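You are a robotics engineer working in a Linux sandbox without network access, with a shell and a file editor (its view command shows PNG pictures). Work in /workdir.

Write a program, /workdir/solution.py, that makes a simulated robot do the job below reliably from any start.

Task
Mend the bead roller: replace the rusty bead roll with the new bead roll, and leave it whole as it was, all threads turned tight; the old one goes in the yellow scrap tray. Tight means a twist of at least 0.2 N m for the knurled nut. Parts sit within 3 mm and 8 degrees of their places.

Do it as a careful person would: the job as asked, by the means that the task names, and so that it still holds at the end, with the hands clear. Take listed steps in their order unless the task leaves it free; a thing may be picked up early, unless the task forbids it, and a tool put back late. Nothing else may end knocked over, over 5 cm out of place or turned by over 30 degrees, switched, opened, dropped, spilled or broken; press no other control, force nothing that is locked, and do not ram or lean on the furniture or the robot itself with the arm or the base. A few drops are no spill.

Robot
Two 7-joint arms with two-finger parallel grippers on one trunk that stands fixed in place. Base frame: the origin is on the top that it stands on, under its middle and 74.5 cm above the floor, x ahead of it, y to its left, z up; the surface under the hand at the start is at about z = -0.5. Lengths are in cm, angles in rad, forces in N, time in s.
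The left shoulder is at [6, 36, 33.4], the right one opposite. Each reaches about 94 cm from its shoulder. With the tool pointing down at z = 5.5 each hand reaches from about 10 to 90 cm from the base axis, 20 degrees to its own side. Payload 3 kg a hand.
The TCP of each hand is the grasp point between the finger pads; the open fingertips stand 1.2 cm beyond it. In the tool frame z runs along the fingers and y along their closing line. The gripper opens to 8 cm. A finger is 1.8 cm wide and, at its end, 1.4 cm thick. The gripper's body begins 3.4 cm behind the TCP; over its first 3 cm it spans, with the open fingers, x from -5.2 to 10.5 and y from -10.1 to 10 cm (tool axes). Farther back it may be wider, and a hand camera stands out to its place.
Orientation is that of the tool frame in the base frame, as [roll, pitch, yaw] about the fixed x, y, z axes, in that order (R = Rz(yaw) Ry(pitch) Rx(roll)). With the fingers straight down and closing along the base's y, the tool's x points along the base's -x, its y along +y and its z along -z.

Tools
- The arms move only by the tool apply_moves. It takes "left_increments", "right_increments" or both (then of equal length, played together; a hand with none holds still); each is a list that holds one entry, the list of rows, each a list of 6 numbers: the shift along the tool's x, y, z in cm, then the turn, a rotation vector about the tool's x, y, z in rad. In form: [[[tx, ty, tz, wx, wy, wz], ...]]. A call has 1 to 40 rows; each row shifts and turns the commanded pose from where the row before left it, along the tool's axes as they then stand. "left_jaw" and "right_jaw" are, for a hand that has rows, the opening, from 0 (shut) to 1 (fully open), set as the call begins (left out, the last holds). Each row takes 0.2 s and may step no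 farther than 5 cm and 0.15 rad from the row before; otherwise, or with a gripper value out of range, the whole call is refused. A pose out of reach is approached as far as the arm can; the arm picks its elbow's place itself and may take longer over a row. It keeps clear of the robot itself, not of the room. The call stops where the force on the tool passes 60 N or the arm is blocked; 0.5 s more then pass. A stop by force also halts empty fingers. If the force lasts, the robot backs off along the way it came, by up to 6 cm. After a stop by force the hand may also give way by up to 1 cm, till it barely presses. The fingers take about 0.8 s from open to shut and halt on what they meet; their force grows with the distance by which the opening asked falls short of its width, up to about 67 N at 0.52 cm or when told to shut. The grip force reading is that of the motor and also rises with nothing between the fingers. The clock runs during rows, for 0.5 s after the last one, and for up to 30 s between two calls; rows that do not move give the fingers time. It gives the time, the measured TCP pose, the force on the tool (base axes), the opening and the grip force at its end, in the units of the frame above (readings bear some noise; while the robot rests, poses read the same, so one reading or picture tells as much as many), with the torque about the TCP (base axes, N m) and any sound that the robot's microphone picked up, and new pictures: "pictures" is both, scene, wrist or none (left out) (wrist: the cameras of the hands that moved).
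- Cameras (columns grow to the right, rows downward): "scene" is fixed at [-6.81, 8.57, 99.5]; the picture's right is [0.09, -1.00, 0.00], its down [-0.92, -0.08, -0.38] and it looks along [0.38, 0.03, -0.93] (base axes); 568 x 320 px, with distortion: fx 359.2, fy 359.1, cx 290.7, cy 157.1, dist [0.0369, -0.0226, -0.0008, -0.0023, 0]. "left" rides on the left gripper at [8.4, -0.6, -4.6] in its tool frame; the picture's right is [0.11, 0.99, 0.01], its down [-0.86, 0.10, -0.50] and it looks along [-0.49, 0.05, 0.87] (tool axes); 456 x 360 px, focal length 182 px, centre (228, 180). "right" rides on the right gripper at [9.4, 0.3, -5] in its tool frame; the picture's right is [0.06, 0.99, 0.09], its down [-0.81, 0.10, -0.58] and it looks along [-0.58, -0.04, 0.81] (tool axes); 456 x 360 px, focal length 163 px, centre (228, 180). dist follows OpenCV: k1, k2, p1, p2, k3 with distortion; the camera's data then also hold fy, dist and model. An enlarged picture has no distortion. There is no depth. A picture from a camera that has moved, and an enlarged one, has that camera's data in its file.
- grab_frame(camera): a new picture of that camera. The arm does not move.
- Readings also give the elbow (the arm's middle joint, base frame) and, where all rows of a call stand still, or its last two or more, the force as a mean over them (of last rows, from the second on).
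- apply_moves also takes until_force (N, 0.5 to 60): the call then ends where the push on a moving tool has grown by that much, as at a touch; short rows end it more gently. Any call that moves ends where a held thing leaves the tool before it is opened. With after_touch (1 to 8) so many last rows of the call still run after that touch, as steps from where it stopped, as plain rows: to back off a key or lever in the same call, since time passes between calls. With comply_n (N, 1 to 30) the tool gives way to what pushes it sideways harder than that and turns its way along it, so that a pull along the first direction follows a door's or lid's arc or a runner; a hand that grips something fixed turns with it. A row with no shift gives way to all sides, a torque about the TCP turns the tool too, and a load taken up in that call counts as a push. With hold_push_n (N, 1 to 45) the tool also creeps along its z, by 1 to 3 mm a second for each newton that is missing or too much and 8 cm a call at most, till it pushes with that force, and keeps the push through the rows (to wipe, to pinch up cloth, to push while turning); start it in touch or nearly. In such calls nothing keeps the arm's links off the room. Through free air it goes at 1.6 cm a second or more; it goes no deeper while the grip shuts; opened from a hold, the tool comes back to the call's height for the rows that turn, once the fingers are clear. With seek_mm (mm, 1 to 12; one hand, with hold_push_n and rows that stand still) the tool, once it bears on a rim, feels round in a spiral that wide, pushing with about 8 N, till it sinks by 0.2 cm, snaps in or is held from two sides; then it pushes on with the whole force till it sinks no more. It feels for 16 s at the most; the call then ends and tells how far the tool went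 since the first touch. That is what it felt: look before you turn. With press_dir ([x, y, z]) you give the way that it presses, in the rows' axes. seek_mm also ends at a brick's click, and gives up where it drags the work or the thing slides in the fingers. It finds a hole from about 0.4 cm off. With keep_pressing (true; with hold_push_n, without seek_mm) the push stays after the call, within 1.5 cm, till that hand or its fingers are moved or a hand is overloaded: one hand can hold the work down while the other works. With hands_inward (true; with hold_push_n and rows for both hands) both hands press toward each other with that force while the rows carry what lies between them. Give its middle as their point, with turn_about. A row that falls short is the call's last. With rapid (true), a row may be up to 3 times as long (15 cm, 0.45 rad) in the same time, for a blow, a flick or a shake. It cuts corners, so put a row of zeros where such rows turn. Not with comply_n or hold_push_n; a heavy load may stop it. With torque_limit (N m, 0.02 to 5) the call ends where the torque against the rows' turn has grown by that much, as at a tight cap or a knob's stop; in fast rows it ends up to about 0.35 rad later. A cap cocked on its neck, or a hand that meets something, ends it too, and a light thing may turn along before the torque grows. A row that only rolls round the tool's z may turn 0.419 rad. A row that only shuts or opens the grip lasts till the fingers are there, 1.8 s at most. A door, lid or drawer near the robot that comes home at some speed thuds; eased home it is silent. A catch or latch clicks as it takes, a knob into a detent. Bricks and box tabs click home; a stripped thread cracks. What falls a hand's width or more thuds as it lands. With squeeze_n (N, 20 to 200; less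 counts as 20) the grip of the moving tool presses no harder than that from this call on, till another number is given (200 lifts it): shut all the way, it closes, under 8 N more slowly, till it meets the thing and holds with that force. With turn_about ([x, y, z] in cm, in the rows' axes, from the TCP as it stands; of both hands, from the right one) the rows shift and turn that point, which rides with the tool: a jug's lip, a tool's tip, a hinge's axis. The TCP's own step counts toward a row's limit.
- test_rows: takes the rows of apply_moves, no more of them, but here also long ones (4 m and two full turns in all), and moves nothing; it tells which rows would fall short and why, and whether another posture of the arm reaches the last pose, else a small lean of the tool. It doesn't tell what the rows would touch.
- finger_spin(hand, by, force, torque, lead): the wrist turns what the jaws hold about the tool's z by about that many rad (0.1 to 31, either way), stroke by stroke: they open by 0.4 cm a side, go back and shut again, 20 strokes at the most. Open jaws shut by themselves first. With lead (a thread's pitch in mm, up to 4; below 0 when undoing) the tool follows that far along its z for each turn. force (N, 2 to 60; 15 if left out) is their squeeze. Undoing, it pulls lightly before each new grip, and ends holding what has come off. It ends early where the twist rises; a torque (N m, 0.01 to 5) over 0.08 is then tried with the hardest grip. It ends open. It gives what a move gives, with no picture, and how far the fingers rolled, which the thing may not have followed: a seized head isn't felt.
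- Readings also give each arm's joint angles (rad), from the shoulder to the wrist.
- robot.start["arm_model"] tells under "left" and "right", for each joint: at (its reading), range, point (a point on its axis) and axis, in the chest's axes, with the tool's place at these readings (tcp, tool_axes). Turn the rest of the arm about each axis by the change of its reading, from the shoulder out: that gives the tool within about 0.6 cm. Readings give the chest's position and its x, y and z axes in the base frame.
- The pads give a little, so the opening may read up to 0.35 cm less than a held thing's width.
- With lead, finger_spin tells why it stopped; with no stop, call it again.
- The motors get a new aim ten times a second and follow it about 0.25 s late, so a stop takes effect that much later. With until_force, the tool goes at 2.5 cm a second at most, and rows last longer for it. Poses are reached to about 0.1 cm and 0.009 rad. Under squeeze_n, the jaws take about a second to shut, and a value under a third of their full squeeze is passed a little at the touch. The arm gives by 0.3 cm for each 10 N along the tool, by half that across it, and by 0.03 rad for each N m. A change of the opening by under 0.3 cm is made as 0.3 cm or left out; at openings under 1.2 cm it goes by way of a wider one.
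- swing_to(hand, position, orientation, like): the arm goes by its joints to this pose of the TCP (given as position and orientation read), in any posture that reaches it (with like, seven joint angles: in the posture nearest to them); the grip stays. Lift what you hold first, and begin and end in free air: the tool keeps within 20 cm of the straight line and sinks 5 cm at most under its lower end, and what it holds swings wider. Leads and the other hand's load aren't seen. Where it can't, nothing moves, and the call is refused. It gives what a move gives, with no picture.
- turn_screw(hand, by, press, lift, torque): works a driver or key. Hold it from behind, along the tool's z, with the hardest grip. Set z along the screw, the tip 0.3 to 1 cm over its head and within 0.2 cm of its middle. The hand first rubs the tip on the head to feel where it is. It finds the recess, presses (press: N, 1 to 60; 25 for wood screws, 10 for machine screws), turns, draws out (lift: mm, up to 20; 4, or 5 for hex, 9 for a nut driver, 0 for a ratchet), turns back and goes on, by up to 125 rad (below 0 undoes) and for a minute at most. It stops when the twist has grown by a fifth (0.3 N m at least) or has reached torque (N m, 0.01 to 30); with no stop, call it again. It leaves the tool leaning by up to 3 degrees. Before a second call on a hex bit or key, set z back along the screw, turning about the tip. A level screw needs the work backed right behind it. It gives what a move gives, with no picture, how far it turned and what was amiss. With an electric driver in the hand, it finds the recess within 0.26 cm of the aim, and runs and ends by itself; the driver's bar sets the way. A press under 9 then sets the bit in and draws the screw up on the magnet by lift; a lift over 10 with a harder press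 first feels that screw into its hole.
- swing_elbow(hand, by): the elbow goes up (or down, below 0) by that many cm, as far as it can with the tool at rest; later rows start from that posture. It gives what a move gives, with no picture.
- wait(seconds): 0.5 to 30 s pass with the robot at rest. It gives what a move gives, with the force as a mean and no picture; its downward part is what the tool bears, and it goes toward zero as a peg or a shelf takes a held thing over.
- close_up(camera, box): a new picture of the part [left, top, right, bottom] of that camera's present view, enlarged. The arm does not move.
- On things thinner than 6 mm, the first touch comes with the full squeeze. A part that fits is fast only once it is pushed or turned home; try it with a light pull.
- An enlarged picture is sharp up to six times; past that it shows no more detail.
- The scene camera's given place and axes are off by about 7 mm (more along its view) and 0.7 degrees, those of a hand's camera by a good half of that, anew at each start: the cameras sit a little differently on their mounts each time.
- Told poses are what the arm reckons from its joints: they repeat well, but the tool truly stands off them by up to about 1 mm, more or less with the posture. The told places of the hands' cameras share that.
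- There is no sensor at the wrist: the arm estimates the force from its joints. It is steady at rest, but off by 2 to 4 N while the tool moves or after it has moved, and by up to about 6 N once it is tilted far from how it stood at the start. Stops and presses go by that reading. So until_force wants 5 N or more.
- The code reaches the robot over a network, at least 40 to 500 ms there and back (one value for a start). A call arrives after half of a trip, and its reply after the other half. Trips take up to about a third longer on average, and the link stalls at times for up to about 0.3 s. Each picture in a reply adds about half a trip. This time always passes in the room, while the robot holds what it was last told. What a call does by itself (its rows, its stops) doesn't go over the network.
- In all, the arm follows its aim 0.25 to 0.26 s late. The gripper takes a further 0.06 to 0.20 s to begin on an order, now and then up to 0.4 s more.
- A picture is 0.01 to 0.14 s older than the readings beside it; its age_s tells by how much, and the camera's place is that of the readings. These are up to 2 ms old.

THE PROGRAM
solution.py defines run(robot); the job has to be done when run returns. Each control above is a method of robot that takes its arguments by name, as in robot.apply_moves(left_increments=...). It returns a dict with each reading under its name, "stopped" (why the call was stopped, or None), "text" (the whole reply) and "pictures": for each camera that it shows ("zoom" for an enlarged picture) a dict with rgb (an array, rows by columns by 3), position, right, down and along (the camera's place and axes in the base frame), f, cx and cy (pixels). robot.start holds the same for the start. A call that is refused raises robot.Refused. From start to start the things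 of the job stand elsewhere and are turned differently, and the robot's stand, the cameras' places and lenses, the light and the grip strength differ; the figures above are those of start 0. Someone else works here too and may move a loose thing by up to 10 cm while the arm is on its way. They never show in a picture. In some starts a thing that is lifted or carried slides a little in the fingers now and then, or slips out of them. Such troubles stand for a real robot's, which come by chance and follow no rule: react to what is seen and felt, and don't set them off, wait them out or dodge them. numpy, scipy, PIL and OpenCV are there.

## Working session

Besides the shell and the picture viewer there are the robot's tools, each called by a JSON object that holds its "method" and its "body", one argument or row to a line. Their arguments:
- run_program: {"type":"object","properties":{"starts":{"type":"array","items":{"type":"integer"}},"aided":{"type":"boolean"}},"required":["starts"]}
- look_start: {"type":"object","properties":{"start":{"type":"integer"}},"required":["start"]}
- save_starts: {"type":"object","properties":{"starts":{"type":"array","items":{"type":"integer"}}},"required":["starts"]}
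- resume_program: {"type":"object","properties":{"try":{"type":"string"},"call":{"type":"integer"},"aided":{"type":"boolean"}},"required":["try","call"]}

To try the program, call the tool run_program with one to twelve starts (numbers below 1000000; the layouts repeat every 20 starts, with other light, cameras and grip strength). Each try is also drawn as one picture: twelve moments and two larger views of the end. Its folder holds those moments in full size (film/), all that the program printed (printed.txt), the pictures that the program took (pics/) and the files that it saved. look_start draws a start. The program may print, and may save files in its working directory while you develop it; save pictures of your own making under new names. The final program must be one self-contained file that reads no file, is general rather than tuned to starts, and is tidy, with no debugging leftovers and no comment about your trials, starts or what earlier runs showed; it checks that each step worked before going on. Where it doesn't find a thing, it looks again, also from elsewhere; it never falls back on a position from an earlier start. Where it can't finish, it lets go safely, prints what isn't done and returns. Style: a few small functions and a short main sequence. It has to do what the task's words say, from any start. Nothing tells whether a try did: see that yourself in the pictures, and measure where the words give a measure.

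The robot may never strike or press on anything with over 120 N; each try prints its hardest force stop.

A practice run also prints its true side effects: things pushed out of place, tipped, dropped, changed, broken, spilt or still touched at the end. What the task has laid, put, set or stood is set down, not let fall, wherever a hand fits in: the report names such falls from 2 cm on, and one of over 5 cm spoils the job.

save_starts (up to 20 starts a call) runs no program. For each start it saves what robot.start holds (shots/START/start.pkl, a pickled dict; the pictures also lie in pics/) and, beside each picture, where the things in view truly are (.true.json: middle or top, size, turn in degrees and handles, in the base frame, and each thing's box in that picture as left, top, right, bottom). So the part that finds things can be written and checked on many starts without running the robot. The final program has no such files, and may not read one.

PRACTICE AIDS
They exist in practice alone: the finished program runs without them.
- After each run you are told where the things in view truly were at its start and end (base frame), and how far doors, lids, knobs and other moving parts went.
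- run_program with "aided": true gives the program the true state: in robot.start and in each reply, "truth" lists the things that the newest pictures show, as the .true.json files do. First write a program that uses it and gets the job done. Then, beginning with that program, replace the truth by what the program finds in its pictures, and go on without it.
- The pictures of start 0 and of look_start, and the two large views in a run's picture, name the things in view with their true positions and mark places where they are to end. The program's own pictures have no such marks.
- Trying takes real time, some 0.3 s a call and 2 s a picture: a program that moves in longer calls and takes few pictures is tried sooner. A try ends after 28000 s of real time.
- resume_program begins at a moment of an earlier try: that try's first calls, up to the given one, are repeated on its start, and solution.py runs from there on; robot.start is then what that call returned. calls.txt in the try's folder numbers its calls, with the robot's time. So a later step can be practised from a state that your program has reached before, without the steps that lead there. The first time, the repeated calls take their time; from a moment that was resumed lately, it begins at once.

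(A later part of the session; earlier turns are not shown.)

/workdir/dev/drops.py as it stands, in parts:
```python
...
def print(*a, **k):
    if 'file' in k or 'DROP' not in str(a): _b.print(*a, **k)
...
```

{"method": "run_program", "body": {
  "starts": [200,201,202,203,204,205,206,207,208,209,210,211]
}}

```text
start 200: the program ran to its end; ended at 920 s after 529 calls; force stops 0; side effects: none; picture: runs/044_start200/film.png
truly, at the start (base frame, cm): bead roller frame middle [28.7, 10.1, 5.0], turned -125.0 degrees; new bead roll middle [27.6, 41.6, 2.5], turned 37.0 degrees; bridge bar middle [28.7, 10.1, 9.2], turned -125.0 degrees; knurled nut middle [33.3, 16.6, 10.4], turned -103.0 degrees; knurled nut middle [24.2, 3.6, 10.4], turned -163.0 degrees; rusty bead roll middle [28.7, 10.1, 5.7], turned -125.0 degrees; yellow scrap tray top [23.7, -13.0, -0.1], turned -87.0 degrees; bead roller leaflet middle [52.5, 5.4, 12.8], turned -91.0 degrees; roll rest middle [26.8, 41.9, 1.3], turned -88.0 degrees; scrap tray middle [23.7, -13.0, 1.1], turned -87.0 degrees
truly, at the end (base frame, cm): bead roller frame middle [28.7, 10.1, 5.0], turned -125.0 degrees; new bead roll middle [28.7, 10.1, 5.7], turned -125.0 degrees; bridge bar middle [28.7, 10.2, 9.2], turned -125.0 degrees; bearing keeper middle [31.5, 14.1, 7.6], turned -125.0 degrees; knurled nut middle [33.3, 16.6, 10.3], turned 36.0 degrees; knurled nut middle [24.2, 3.7, 10.3], turned 160.0 degrees; rusty bead roll middle [25.9, -13.1, 1.8], turned -90.0 degrees; yellow scrap tray top [23.7, -13.0, -0.1], turned -87.0 degrees; roll rest middle [26.8, 41.9, 1.3], turned -88.0 degrees; shop rag middle [56.1, 88.4, 16.6], its own corners [[51.5, 95.3, 15.8], [58.6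, 96.0, 15.8], [68.1, 86.2, 18.4], [51.3, 76.6, 16.0]], 53% lying open; orange t-shirt middle [21.2, 81.5, 3.6], its own corners (two of the hem, then the upper outer ends) [[10.3, 82.2, 0.3], [23.0, 82.6, -0.3], [11.0, 71.7, 0.6], [13.9, 88.7, -0.4]], the middle of its top edge [33.0, 78.8, 0.1], 13% lying open
Trying again: the knurled nut slipped out of the fingers.
The bead roller is mended.

start 201: the program ran to its end; ended at 925 s after 494 calls; force stops 0; side effects: none; picture: runs/044_start201/film.png
truly, at the start (base frame, cm): bead roller frame middle [22.5, 11.0, 5.3], turned -125.0 degrees; new bead roll middle [32.0, 36.6, 2.8], turned 157.0 degrees; bridge bar middle [22.5, 11.0, 9.6], turned -125.0 degrees; bearing keeper middle [25.4, 15.1, 8.0], turned -125.0 degrees; bearing keeper middle [19.7, 6.9, 8.0], turned -125.0 degrees; knurled nut middle [27.1, 17.6, 10.9], turned -169.0 degrees; knurled nut middle [18.0, 4.4, 10.9], turned -111.0 degrees; rusty bead roll middle [22.5, 11.0, 6.1], turned -125.0 degrees; yellow scrap tray top [22.3, -15.7, 0.2], turned -111.0 degrees; bead roller leaflet middle [51.7, 9.4, 13.1], turned -92.0 degrees; roll rest middle [32.9, 38.7, 1.6], turned -96.0 degrees; scrap tray middle [22.3, -15.7, 1.4], turned -111.0 degrees
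truly, at the end (base frame, cm): bead roller frame middle [22.5, 11.2, 5.3], turned -125.0 degrees; new bead roll middle [22.5, 11.2, 6.1], turned -125.0 degrees; bridge bar middle [22.5, 11.2, 9.6], turned -125.0 degrees; bearing keeper middle [25.4, 15.2, 8.0], turned -126.0 degrees; bearing keeper middle [19.7, 7.1, 8.0], turned -125.0 degrees; knurled nut middle [27.2, 17.7, 10.7], turned 117.0 degrees; knurled nut middle [17.9, 4.7, 10.7], turned 130.0 degrees; rusty bead roll middle [22.5, -15.5, 2.1], turned -136.0 degrees; yellow scrap tray top [22.3, -15.7, 0.2], turned -111.0 degrees; roll rest middle [32.9, 38.6, 1.6], turned -96.0 degrees
Trying again: the keeper was not where it had been.
The bead roller is mended.

start 202: the program ran to its end; ended at 901 s after 522 calls; force stops 0; side effects: none; picture: runs/044_start202/film.png
truly, at the start (base frame, cm): bead roller frame middle [21.3, 1.1, 5.2], turned -82.0 degrees; new bead roll middle [23.5, 33.4, 2.8], turned -167.0 degrees; bridge bar middle [21.3, 1.1, 9.3], turned -82.0 degrees; knurled nut middle [20.2, 8.6, 10.5], turned 79.0 degrees; knurled nut middle [22.4, -6.5, 10.4], turned 39.0 degrees; rusty bead roll middle [21.3, 1.1, 6.0], turned -82.0 degrees; yellow scrap tray top [28.1, -27.1, 0.3], turned -112.0 degrees; bead roller leaflet middle [51.5, 12.4, 13.2], turned -85.0 degrees; scrap tray middle [28.1, -27.1, 1.4], turned -112.0 degrees
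truly, at the end (base frame, cm): bead roller frame middle [21.3, 1.0, 5.2], turned -82.0 degrees; new bead roll middle [21.3, 1.1, 5.9], turned -82.0 degrees; bridge bar middle [21.3, 1.1, 9.3], turned -82.0 degrees; bearing keeper middle [20.6, 5.7, 7.7], turned -82.0 degrees; bearing keeper middle [21.9, -3.7, 7.7], turned -82.0 degrees; knurled nut middle [20.3, 8.6, 10.4], turned -160.0 degrees; knurled nut middle [22.3, -6.5, 10.4], turned -10.0 degrees; rusty bead roll middle [30.8, -25.0, 2.1], turned -89.0 degrees; yellow scrap tray top [28.1, -27.1, 0.3], turned -112.0 degrees; roll rest middle [22.7, 34.3, 1.7], turned -81.0 degrees; orange t-shirt middle [9.1, 71.2, 4.1], its own corners (two of the hem, then the upper outer ends) [[-1.8, 70.3, 0.7], [10.7, 72.6, 0.1], [0.4, 60.1, 1.0], [0.8, 77.3, 0.1]], the middle of its top edge [21.1, 70.3, 0.5], 13% lying open
Trying again: the keeper was not where it had been.
The bead roller is mended.

start 203: the program ran to its end; ended at 851 s after 516 calls; force stops 0; side effects: none; picture: runs/044_start203/film.png
truly, at the start (base frame, cm): bead roller frame middle [28.9, 21.4, 4.7], turned -115.0 degrees; new bead roll middle [28.5, 47.1, 2.2], turned 152.0 degrees; bridge bar middle [28.9, 21.4, 8.9], turned -115.0 degrees; bearing keeper middle [30.9, 25.8, 7.3], turned -115.0 degrees; bearing keeper middle [26.8, 16.9, 7.3], turned -115.0 degrees; knurled nut middle [32.2, 28.5, 10.0], turned -115.0 degrees; knurled nut middle [25.6, 14.3, 10.0], turned -115.0 degrees; rusty bead roll middle [28.9, 21.4, 5.4], turned -115.0 degrees; yellow scrap tray top [33.1, -11.4, -0.3], turned -88.0 degrees; bead roller leaflet middle [56.7, 19.9, 12.5], turned -92.0 degrees; roll rest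 middle [27.7, 45.9, 1.0], turned -93.0 degrees; scrap tray middle [33.1, -11.4, 0.8], turned -88.0 degrees
truly, at the end (base frame, cm): bead roller frame middle [28.9, 21.4, 4.7], turned -115.0 degrees; new bead roll middle [28.8, 21.3, 5.4], turned 65.0 degrees; bridge bar middle [28.9, 21.4, 8.9], turned -115.0 degrees; bearing keeper middle [30.9, 25.8, 7.3], turned -115.0 degrees; bearing keeper middle [26.8, 16.9, 7.3], turned -115.0 degrees; knurled nut middle [32.2, 28.5, 10.0], turned 127.0 degrees; knurled nut middle [25.6, 14.2, 10.0], turned 125.0 degrees; rusty bead roll middle [32.7, -11.4, 1.5], turned -134.0 degrees; yellow scrap tray top [33.1, -11.4, -0.3], turned -88.0 degrees; roll rest middle [27.7, 45.9, 1.0], turned -93.0 degrees; shop rag middle [54.2, 92.0, 16.3], its own corners [[49.1, 98.5, 15.5], [56.1, 99.7, 15.6], [66.4, 90.8, 18.1], [50.3, 79.8, 15.7]], 53% lying open
The bead roller is mended.

start 204: the program ran to its end; ended at 849 s after 547 calls; force stops 0; side effects: none; picture: runs/044_start204/film.png
truly, at the start (base frame, cm): bead roller frame middle [27.5, 10.3, 5.3], turned -90.0 degrees; new bead roll middle [28.1, 37.6, 2.9], turned -138.0 degrees; bridge bar middle [27.5, 10.3, 9.5], turned -90.0 degrees; bearing keeper middle [27.5, 15.2, 7.9], turned -90.0 degrees; bearing keeper middle [27.6, 5.5, 7.9], turned -90.0 degrees; knurled nut middle [27.5, 18.1, 10.8], turned -39.0 degrees; knurled nut middle [27.6, 2.6, 10.7], turned 41.0 degrees; rusty bead roll middle [27.5, 10.3, 6.1], turned -90.0 degrees; bead roller leaflet middle [52.9, 17.2, 13.2], turned -91.0 degrees; roll rest middle [30.5, 38.2, 1.7], turned -109.0 degrees
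truly, at the end (base frame, cm): bead roller frame middle [27.5, 10.3, 5.3], turned -90.0 degrees; new bead roll middle [27.5, 10.2, 6.1], turned -90.0 degrees; bridge bar middle [27.5, 10.3, 9.5], turned -89.0 degrees; bearing keeper middle [27.5, 15.1, 7.9], turned -89.0 degrees; bearing keeper middle [27.5, 5.5, 7.9], turned -89.0 degrees; knurled nut middle [27.5, 18.0, 10.6], turned 52.0 degrees; knurled nut middle [27.6, 2.5, 10.6], turned -173.0 degrees; rusty bead roll middle [29.9, -16.1, 2.1], turned -94.0 degrees; yellow scrap tray top [27.6, -16.2, 0.3], turned -70.0 degrees; roll rest middle [30.5, 38.2, 1.7], turned -109.0 degrees; shop rag middle [51.0, 91.4, 17.0], its own corners [[46.0, 98.0, 16.2], [53.0, 99.2, 16.3], [63.2, 90.1, 18.8], [47.0, 79.3, 16.4]], 53% lying open
The bead roller is mended.

start 205: the program ran to its end; ended at 864 s after 495 calls; force stops 0; side effects: none; picture: runs/044_start205/film.png
truly, at the start (base frame, cm): bead roller frame middle [23.1, 11.1, 4.9], turned -70.0 degrees; new bead roll middle [32.5, 39.7, 2.6], turned -172.0 degrees; bridge bar middle [23.1, 11.1, 9.0], turned -70.0 degrees; knurled nut middle [20.5, 18.1, 10.2], turned 173.0 degrees; knurled nut middle [25.7, 4.1, 10.1], turned 88.0 degrees; rusty bead roll middle [23.1, 11.1, 5.6], turned -70.0 degrees; yellow scrap tray top [33.5, -14.1, 0.1], turned -93.0 degrees; bead roller leaflet middle [61.7, 14.3, 13.0], turned -94.0 degrees; scrap tray middle [33.5, -14.1, 1.3], turned -93.0 degrees; roll rest middle [34.4, 39.9, 1.4], turned -66.0 degrees
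truly, at the end (base frame, cm): bead roller frame middle [23.3, 11.0, 4.9], turned -70.0 degrees; new bead roll middle [23.3, 11.0, 5.6], turned 110.0 degrees; bridge bar middle [23.2, 11.1, 8.9], turned -69.0 degrees; bearing keeper middle [21.7, 15.4, 7.4], turned -70.0 degrees; knurled nut middle [20.7, 18.0, 10.0], turned 164.0 degrees; knurled nut middle [25.9, 4.0, 10.0], turned -4.0 degrees; rusty bead roll middle [33.3, -13.4, 1.8], turned -90.0 degrees; yellow scrap tray top [33.5, -14.1, 0.1], turned -93.0 degrees; roll rest middle [34.4, 39.9, 1.4], turned -66.0 degrees
The bead roller is mended.

start 206: the program ran to its end; ended at 764 s after 499 calls; force stops 0; side effects: none; picture: runs/044_start206/film.png
truly, at the start (base frame, cm): bead roller frame middle [35.9, 1.4, 4.8], turned -97.0 degrees; new bead roll middle [35.0, 27.9, 2.4], turned 17.0 degrees; bridge bar middle [35.9, 1.4, 9.0], turned -97.0 degrees; bearing keeper middle [36.5, 6.2, 7.4], turned -97.0 degrees; bearing keeper middle [35.3, -3.3, 7.4], turned -97.0 degrees; knurled nut middle [36.9, 9.1, 10.0], turned -97.0 degrees; knurled nut middle [34.9, -6.2, 10.0], turned -97.0 degrees; rusty bead roll middle [35.9, 1.4, 5.6], turned -97.0 degrees; yellow scrap tray top [32.1, -24.5, -0.1], turned -106.0 degrees; bead roller leaflet middle [57.6, 1.4, 12.7], turned -95.0 degrees; roll rest middle [35.5, 26.8, 1.2], turned -118.0 degrees; scrap tray middle [32.1, -24.5, 1.0], turned -106.0 degrees
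truly, at the end (base frame, cm): bead roller frame middle [35.9, 1.4, 4.8], turned -98.0 degrees; new bead roll middle [35.9, 1.4, 5.5], turned 82.0 degrees; bridge bar middle [35.9, 1.4, 9.0], turned -98.0 degrees; bearing keeper middle [36.6, 6.1, 7.4], turned -98.0 degrees; bearing keeper middle [35.2, -3.4, 7.4], turned -98.0 degrees; knurled nut middle [36.9, 9.0, 10.0], turned 136.0 degrees; knurled nut middle [34.8, -6.3, 10.0], turned 142.0 degrees; rusty bead roll middle [33.0, -22.4, 1.7], turned -104.0 degrees; yellow scrap tray top [32.1, -24.5, -0.1], turned -106.0 degrees; orange t-shirt middle [29.2, 71.3, 3.6], its own corners (two of the hem, then the upper outer ends) [[18.3, 72.4, 0.2], [31.1, 72.3, -0.4], [18.6, 61.9, 0.6], [22.2, 78.8, -0.4]], the middle of its top edge [40.8, 68.1, 0.0], 13% lying open; shop rag middle [64.3, 76.6, 16.6], its own corners [[60.1, 83.7, 15.7], [67.1, 84.1, 15.8], [76.3, 73.9, 18.3], [59.0, 65.0, 15.9]], 53% lying open
Trying again: the knurled nut was not where it had been.
The bead roller is mended.

start 207: the program ran to its end; ended at 939 s after 528 calls; force stops 0; side effects: none; picture: runs/044_start207/film.png
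truly, at the start (base frame, cm): bead roller frame middle [26.4, 15.1, 5.2], turned -75.0 degrees; new bead roll middle [25.9, 40.6, 2.8], turned -161.0 degrees; bridge bar middle [26.4, 15.1, 9.3], turned -75.0 degrees; bearing keeper middle [25.1, 19.7, 7.7], turned -75.0 degrees; bearing keeper middle [27.6, 10.5, 7.7], turned -75.0 degrees; knurled nut middle [24.4, 22.4, 10.4], turned 170.0 degrees; knurled nut middle [28.3, 7.8, 10.5], turned 177.0 degrees; rusty bead roll middle [26.4, 15.1, 5.9], turned -75.0 degrees; bead roller leaflet middle [49.1, 11.8, 13.2], turned -96.0 degrees; roll rest middle [25.3, 42.3, 1.6], turned -89.0 degrees
truly, at the end (base frame, cm): bead roller frame middle [26.3, 14.9, 5.2], turned -75.0 degrees; new bead roll middle [26.2, 14.9, 5.9], turned 105.0 degrees; bridge bar middle [26.3, 15.0, 9.3], turned -75.0 degrees; bearing keeper middle [25.0, 19.5, 7.7], turned -75.0 degrees; bearing keeper middle [27.6, 10.3, 7.7], turned -75.0 degrees; knurled nut middle [24.3, 22.3, 10.3], turned 73.0 degrees; knurled nut middle [28.3, 7.6, 10.3], turned 42.0 degrees; rusty bead roll middle [23.0, -16.3, 2.0], turned -102.0 degrees; yellow scrap tray top [22.4, -16.0, 0.3], turned -74.0 degrees; roll rest middle [25.3, 42.3, 1.6], turned -89.0 degrees; shop rag middle [55.4, 86.2, 17.0], its own corners [[51.2, 93.3, 16.1], [58.2, 93.6, 16.2], [67.3, 83.5, 18.8], [50.0, 74.6, 16.4]], 53% lying open; orange t-shirt middle [20.2, 81.1, 4.0], its own corners (two of the hem, then the upper outer ends) [[9.3, 82.3, 0.7], [22.1, 82.1, 0.0], [9.5, 71.8, 1.0], [13.3, 88.7, 0.0]], the middle of its top edge [31.8, 77.8, 0.4], 13% lying open
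Trying again: the bridge bar was not where it had been.
Trying again: the hand met something on its way to the bridge bar.
The bead roller is mended.

start 208: the program ran to its end; ended at 823 s after 504 calls; force stops 0; side effects: none; picture: runs/044_start208/film.png
truly, at the start (base frame, cm): bead roller frame middle [23.2, 11.6, 5.0], turned -159.0 degrees; new bead roll middle [25.7, 43.4, 2.6], turned -156.0 degrees; bridge bar middle [23.2, 11.6, 9.2], turned -159.0 degrees; knurled nut middle [30.4, 14.4, 10.5], turned -30.0 degrees; knurled nut middle [15.9, 8.8, 10.5], turned 3.0 degrees; rusty bead roll middle [23.2, 11.6, 5.8], turned -159.0 degrees; yellow scrap tray top [31.7, -12.9, 0.1], turned -89.0 degrees; bead roller leaflet middle [52.9, 8.8, 13.0], turned -85.0 degrees; roll rest middle [22.9, 44.3, 1.4], turned -84.0 degrees
truly, at the end (base frame, cm): bead roller frame middle [23.2, 11.6, 5.0], turned -159.0 degrees; new bead roll middle [23.2, 11.6, 5.8], turned 21.0 degrees; bridge bar middle [23.3, 11.7, 9.2], turned -160.0 degrees; bearing keeper middle [18.7, 9.9, 7.6], turned -159.0 degrees; knurled nut middle [30.5, 14.4, 10.3], turned 55.0 degrees; knurled nut middle [16.0, 8.9, 10.3], turned 139.0 degrees; rusty bead roll middle [31.9, -12.6, 1.8], turned 150.0 degrees; yellow scrap tray top [31.7, -12.9, 0.1], turned -89.0 degrees; roll rest middle [22.9, 44.3, 1.4], turned -84.0 degrees
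The bead roller is mended.

start 209: the program ran to its end; ended at 1050 s after 483 calls; force stops 0; side effects: none; picture: runs/044_start209/film.png
truly, at the start (base frame, cm): bead roller frame middle [37.5, 18.6, 5.2], turned -76.0 degrees; new bead roll middle [32.0, 41.4, 2.7], turned 21.0 degrees; bridge bar middle [37.5, 18.6, 9.5], turned -76.0 degrees; knurled nut middle [35.6, 26.3, 10.6], turned -76.0 degrees; knurled nut middle [39.5, 10.9, 10.6], turned 177.0 degrees; rusty bead roll middle [37.5, 18.6, 5.9], turned -76.0 degrees; yellow scrap tray top [29.2, -20.1, 0.1], turned -90.0 degrees; bead roller leaflet middle [59.2, 10.1, 13.0], turned -91.0 degrees; roll rest middle [32.0, 41.4, 1.5], turned -123.0 degrees
truly, at the end (base frame, cm): bead roller frame middle [37.6, 18.6, 5.2], turned -76.0 degrees; new bead roll middle [37.6, 18.6, 5.9], turned -76.0 degrees; bridge bar middle [37.6, 18.7, 9.5], turned -76.0 degrees; bearing keeper middle [36.4, 23.4, 7.8], turned -76.0 degrees; bearing keeper middle [38.8, 13.8, 7.8], turned -75.0 degrees; knurled nut middle [35.6, 26.3, 10.6], turned 30.0 degrees; knurled nut middle [39.5, 10.9, 10.6], turned 34.0 degrees; rusty bead roll middle [28.7, -19.3, 1.9], turned -87.0 degrees; yellow scrap tray top [29.2, -20.1, 0.1], turned -90.0 degrees; roll rest middle [32.0, 41.4, 1.5], turned -123.0 degrees; shop rag middle [56.0, 89.7, 16.8], its own corners [[51.0, 96.3, 15.9], [58.0, 97.4, 16.0], [68.1, 88.3, 18.6], [51.9, 77.6, 16.1]], 53% lying open
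Trying again: the keeper slipped out of the fingers.
The bead roller is mended.

start 210: the program ran to its end; ended at 906 s after 502 calls; force stops 0; side effects: none; picture: runs/044_start210/film.png
truly, at the start (base frame, cm): bead roller frame middle [33.5, 10.3, 5.0], turned -133.0 degrees; new bead roll middle [39.7, 44.8, 2.7], turned 154.0 degrees; bridge bar middle [33.5, 10.3, 9.0], turned -133.0 degrees; bearing keeper middle [36.7, 13.6, 7.5], turned -133.0 degrees; bearing keeper middle [30.3, 6.9, 7.5], turned -133.0 degrees; knurled nut middle [38.6, 15.6, 10.1], turned -133.0 degrees; knurled nut middle [28.4, 4.9, 10.1], turned -133.0 degrees; rusty bead roll middle [33.5, 10.3, 5.8], turned -133.0 degrees; yellow scrap tray top [24.6, -18.5, 0.3], turned -99.0 degrees; bead roller leaflet middle [58.8, 16.8, 13.2], turned -90.0 degrees; roll rest middle [38.0, 46.1, 1.6], turned -76.0 degrees
truly, at the end (base frame, cm): bead roller frame middle [33.4, 10.2, 5.0], turned -134.0 degrees; new bead roll middle [33.4, 10.1, 5.8], turned 46.0 degrees; bridge bar middle [33.5, 10.2, 9.0], turned -133.0 degrees; bearing keeper middle [36.6, 13.5, 7.5], turned -134.0 degrees; bearing keeper middle [30.2, 6.8, 7.5], turned -134.0 degrees; knurled nut middle [38.5, 15.5, 10.1], turned -55.0 degrees; knurled nut middle [28.3, 4.8, 10.1], turned 57.0 degrees; rusty bead roll middle [25.0, -18.5, 2.1], turned -166.0 degrees; yellow scrap tray top [24.6, -18.5, 0.3], turned -99.0 degrees; roll rest middle [38.0, 46.1, 1.6], turned -76.0 degrees
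Trying again: the bridge bar was not where it had been.
The bead roller is mended.

start 211: the program ran to its end; ended at 784 s after 531 calls; force stops 0; side effects: none; picture: runs/044_start211/film.png
truly, at the start (base frame, cm): bead roller frame middle [19.0, 18.1, 4.9], turned -96.0 degrees; new bead roll middle [27.3, 42.0, 2.5], turned -164.0 degrees; bridge bar middle [19.0, 18.1, 9.0], turned -96.0 degrees; bearing keeper middle [19.5, 22.9, 7.4], turned -96.0 degrees; bearing keeper middle [18.5, 13.4, 7.4], turned -96.0 degrees; knurled nut middle [19.8, 25.7, 10.0], turned -96.0 degrees; knurled nut middle [18.2, 10.5, 10.2], turned -82.0 degrees; rusty bead roll middle [19.0, 18.1, 5.6], turned -96.0 degrees; bead roller leaflet middle [58.0, 9.8, 12.9], turned -93.0 degrees; roll rest middle [29.0, 41.6, 1.3], turned -129.0 degrees; shop rag middle [56.0, 89.0, 16.7], its own corners [[51.1, 95.7, 15.8], [58.1, 96.7, 15.9], [68.1, 87.4, 18.5], [51.7, 76.9, 16.1]], 53% lying open
truly, at the end (base frame, cm): bead roller frame middle [19.0, 17.8, 4.9], turned -96.0 degrees; new bead roll middle [19.0, 17.8, 5.6], turned 84.0 degrees; bridge bar middle [19.0, 17.8, 9.0], turned -96.0 degrees; bearing keeper middle [19.6, 22.5, 7.4], turned -97.0 degrees; bearing keeper middle [18.5, 13.1, 7.4], turned -96.0 degrees; knurled nut middle [19.9, 25.4, 10.0], turned 50.0 degrees; knurled nut middle [18.2, 10.2, 10.0], turned 164.0 degrees; rusty bead roll middle [28.9, -15.6, 1.8], turned -122.0 degrees; yellow scrap tray top [27.2, -17.2, 0.0], turned -97.0 degrees; roll rest middle [29.0, 41.6, 1.3], turned -129.0 degrees; shop rag middle [56.0, 89.0, 16.7], its own corners [[51.1, 95.7, 15.8], [58.1, 96.7, 15.9], [68.1, 87.4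, 18.5], [51.7, 76.9, 16.1]], 53% lying open; orange t-shirt middle [21.5, 80.4, 3.7], its own corners (two of the hem, then the upper outer ends) [[10.5, 80.6, 0.4], [23.2, 81.6, -0.3], [11.8, 70.2, 0.7], [13.8, 87.3, -0.3]], the middle of its top edge [33.3, 78.3, 0.1], 13% lying open
The bead roller is mended.
```

```bash
cd /workdir && ls runs/044* | head -40 && wc -l solution.py && diff -r dev/src dev/src_v8 && echo same && grep -n -i "truth\|open(\|pickle\|debug" solution.py | head
```

```text
runs/044_start200:
calls.txt
film
film.png
pics
printed.txt
solution.py

runs/044_start201:
calls.txt
film
film.png
pics
printed.txt
solution.py

runs/044_start202:
calls.txt
film
film.png
pics
printed.txt
solution.py

runs/044_start203:
calls.txt
film
film.png
pics
printed.txt
solution.py

runs/044_start204:
calls.txt
film
film.png
pics
printed.txt
solution.py

1590 solution.py
same
```

View /workdir/runs/044_start207/film.png

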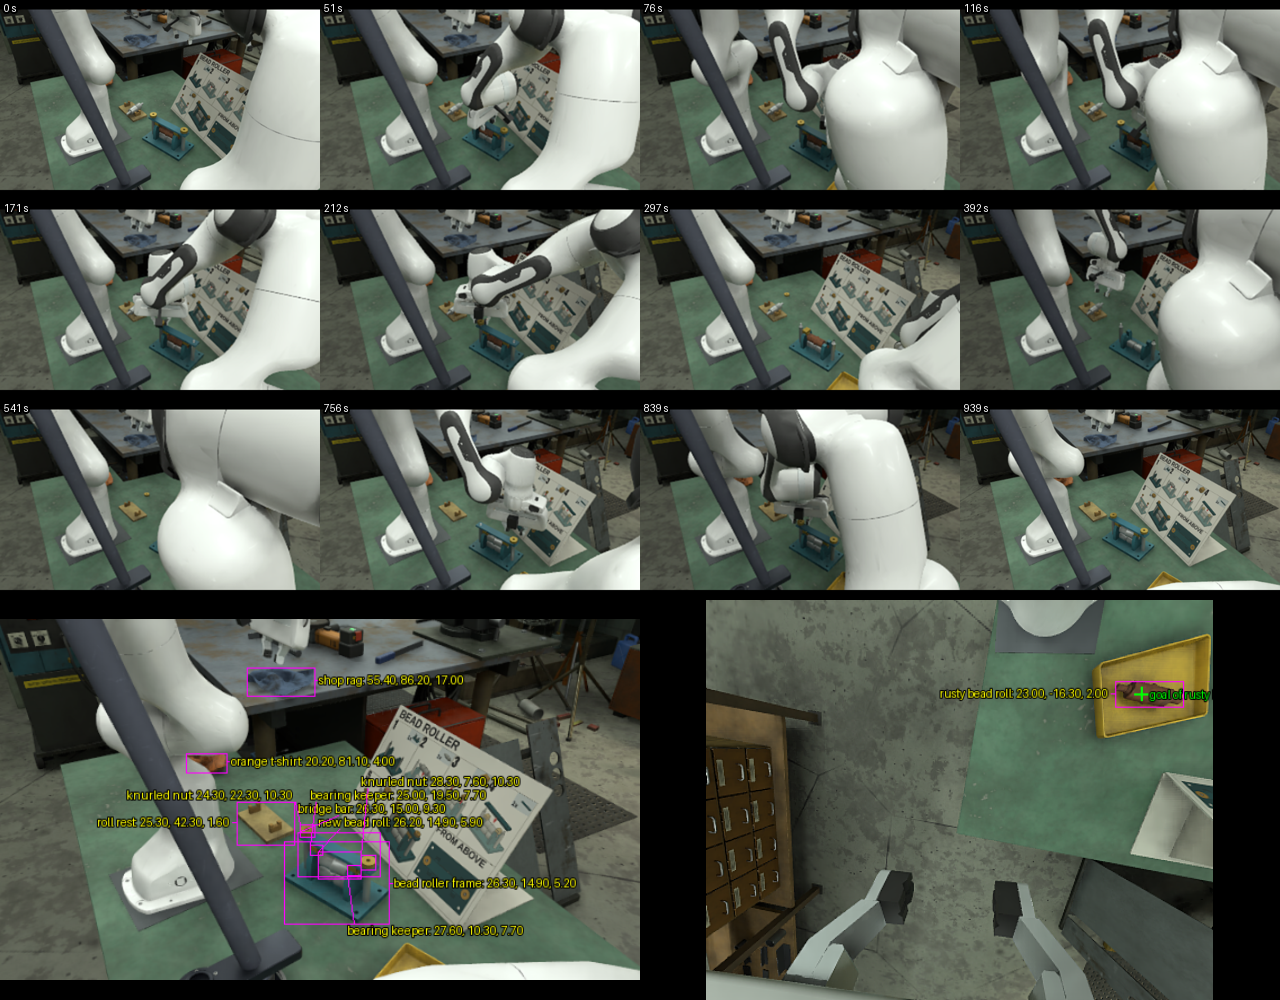

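```bash
cd /workdir && for s in 200 201 202 203 204 205 206 207 208 209 210 211; do echo "== $s"; cat runs/044_start$s/printed.txt | head -12; done; ls runs/044_start207/film; python3 -c "
from PIL import Image
import glob
for f in sorted(glob.glob('runs/044_start207/film/*'))[:20]: print(f, Image.open(f).size)"
```

```text
== 200
Trying again: the knurled nut slipped out of the fingers.
The bead roller is mended.
== 201
Trying again: the keeper was not where it had been.
The bead roller is mended.
== 202
Trying again: the keeper was not where it had been.
The bead roller is mended.
== 203
The bead roller is mended.
== 204
The bead roller is mended.
== 205
The bead roller is mended.
== 206
Trying again: the knurled nut was not where it had been.
The bead roller is mended.
== 207
Trying again: the bridge bar was not where it had been.
Trying again: the hand met something on its way to the bridge bar.
The bead roller is mended.
== 208
The bead roller is mended.
== 209
Trying again: the keeper slipped out of the fingers.
The bead roller is mended.
== 210
Trying again: the bridge bar was not where it had been.
The bead roller is mended.
== 211
The bead roller is mended.
00_0s.png
01_51s.png
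02_76s.png
03_116s.png
04_171s.png
05_212s.png
06_297s.png
07_392s.png
08_541s.png
09_756s.png
10_839s.png
11_939s.png
runs/044_start207/film/00_0s.png (640, 400)
runs/044_start207/film/01_51s.png (640, 400)
runs/044_start207/film/02_76s.png (640, 400)
runs/044_start207/film/03_116s.png (640, 400)
runs/044_start207/film/04_171s.png (640, 400)
runs/044_start207/film/05_212s.png (640, 400)
runs/044_start207/film/06_297s.png (640, 400)
runs/044_start207/film/07_392s.png (640, 400)
runs/044_start207/film/08_541s.png (640, 400)
runs/044_start207/film/09_756s.png (640, 400)
runs/044_start207/film/10_839s.png (640, 400)
runs/044_start207/film/11_939s.png (640, 400)
```

```bash
cd /workdir && python3 -c "
from PIL import Image, ImageDraw
import glob, numpy as np
W,H=426,266
for name,ss in (('a',range(200,206)),('b',range(206,212))):
    sheet=Image.new('RGB',(W*4,H*3))
    for i,s in enumerate(ss):
        fs=sorted(glob.glob(f'runs/044_start{s}/film/*'))
        for j,f in enumerate((fs[0],fs[-1])):
            im=Image.open(f).convert('RGB').resize((W,H),Image.LANCZOS)
            ImageDraw.Draw(im).text((4,4),f'{s} '+f.split('/')[-1],fill='yellow')
            sheet.paste(im,(((i%2)*2+j)*W,(i//2)*H))
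    sheet.save(f'/tmp/ends_{name}.png')
"
```

```text
(no output)
```

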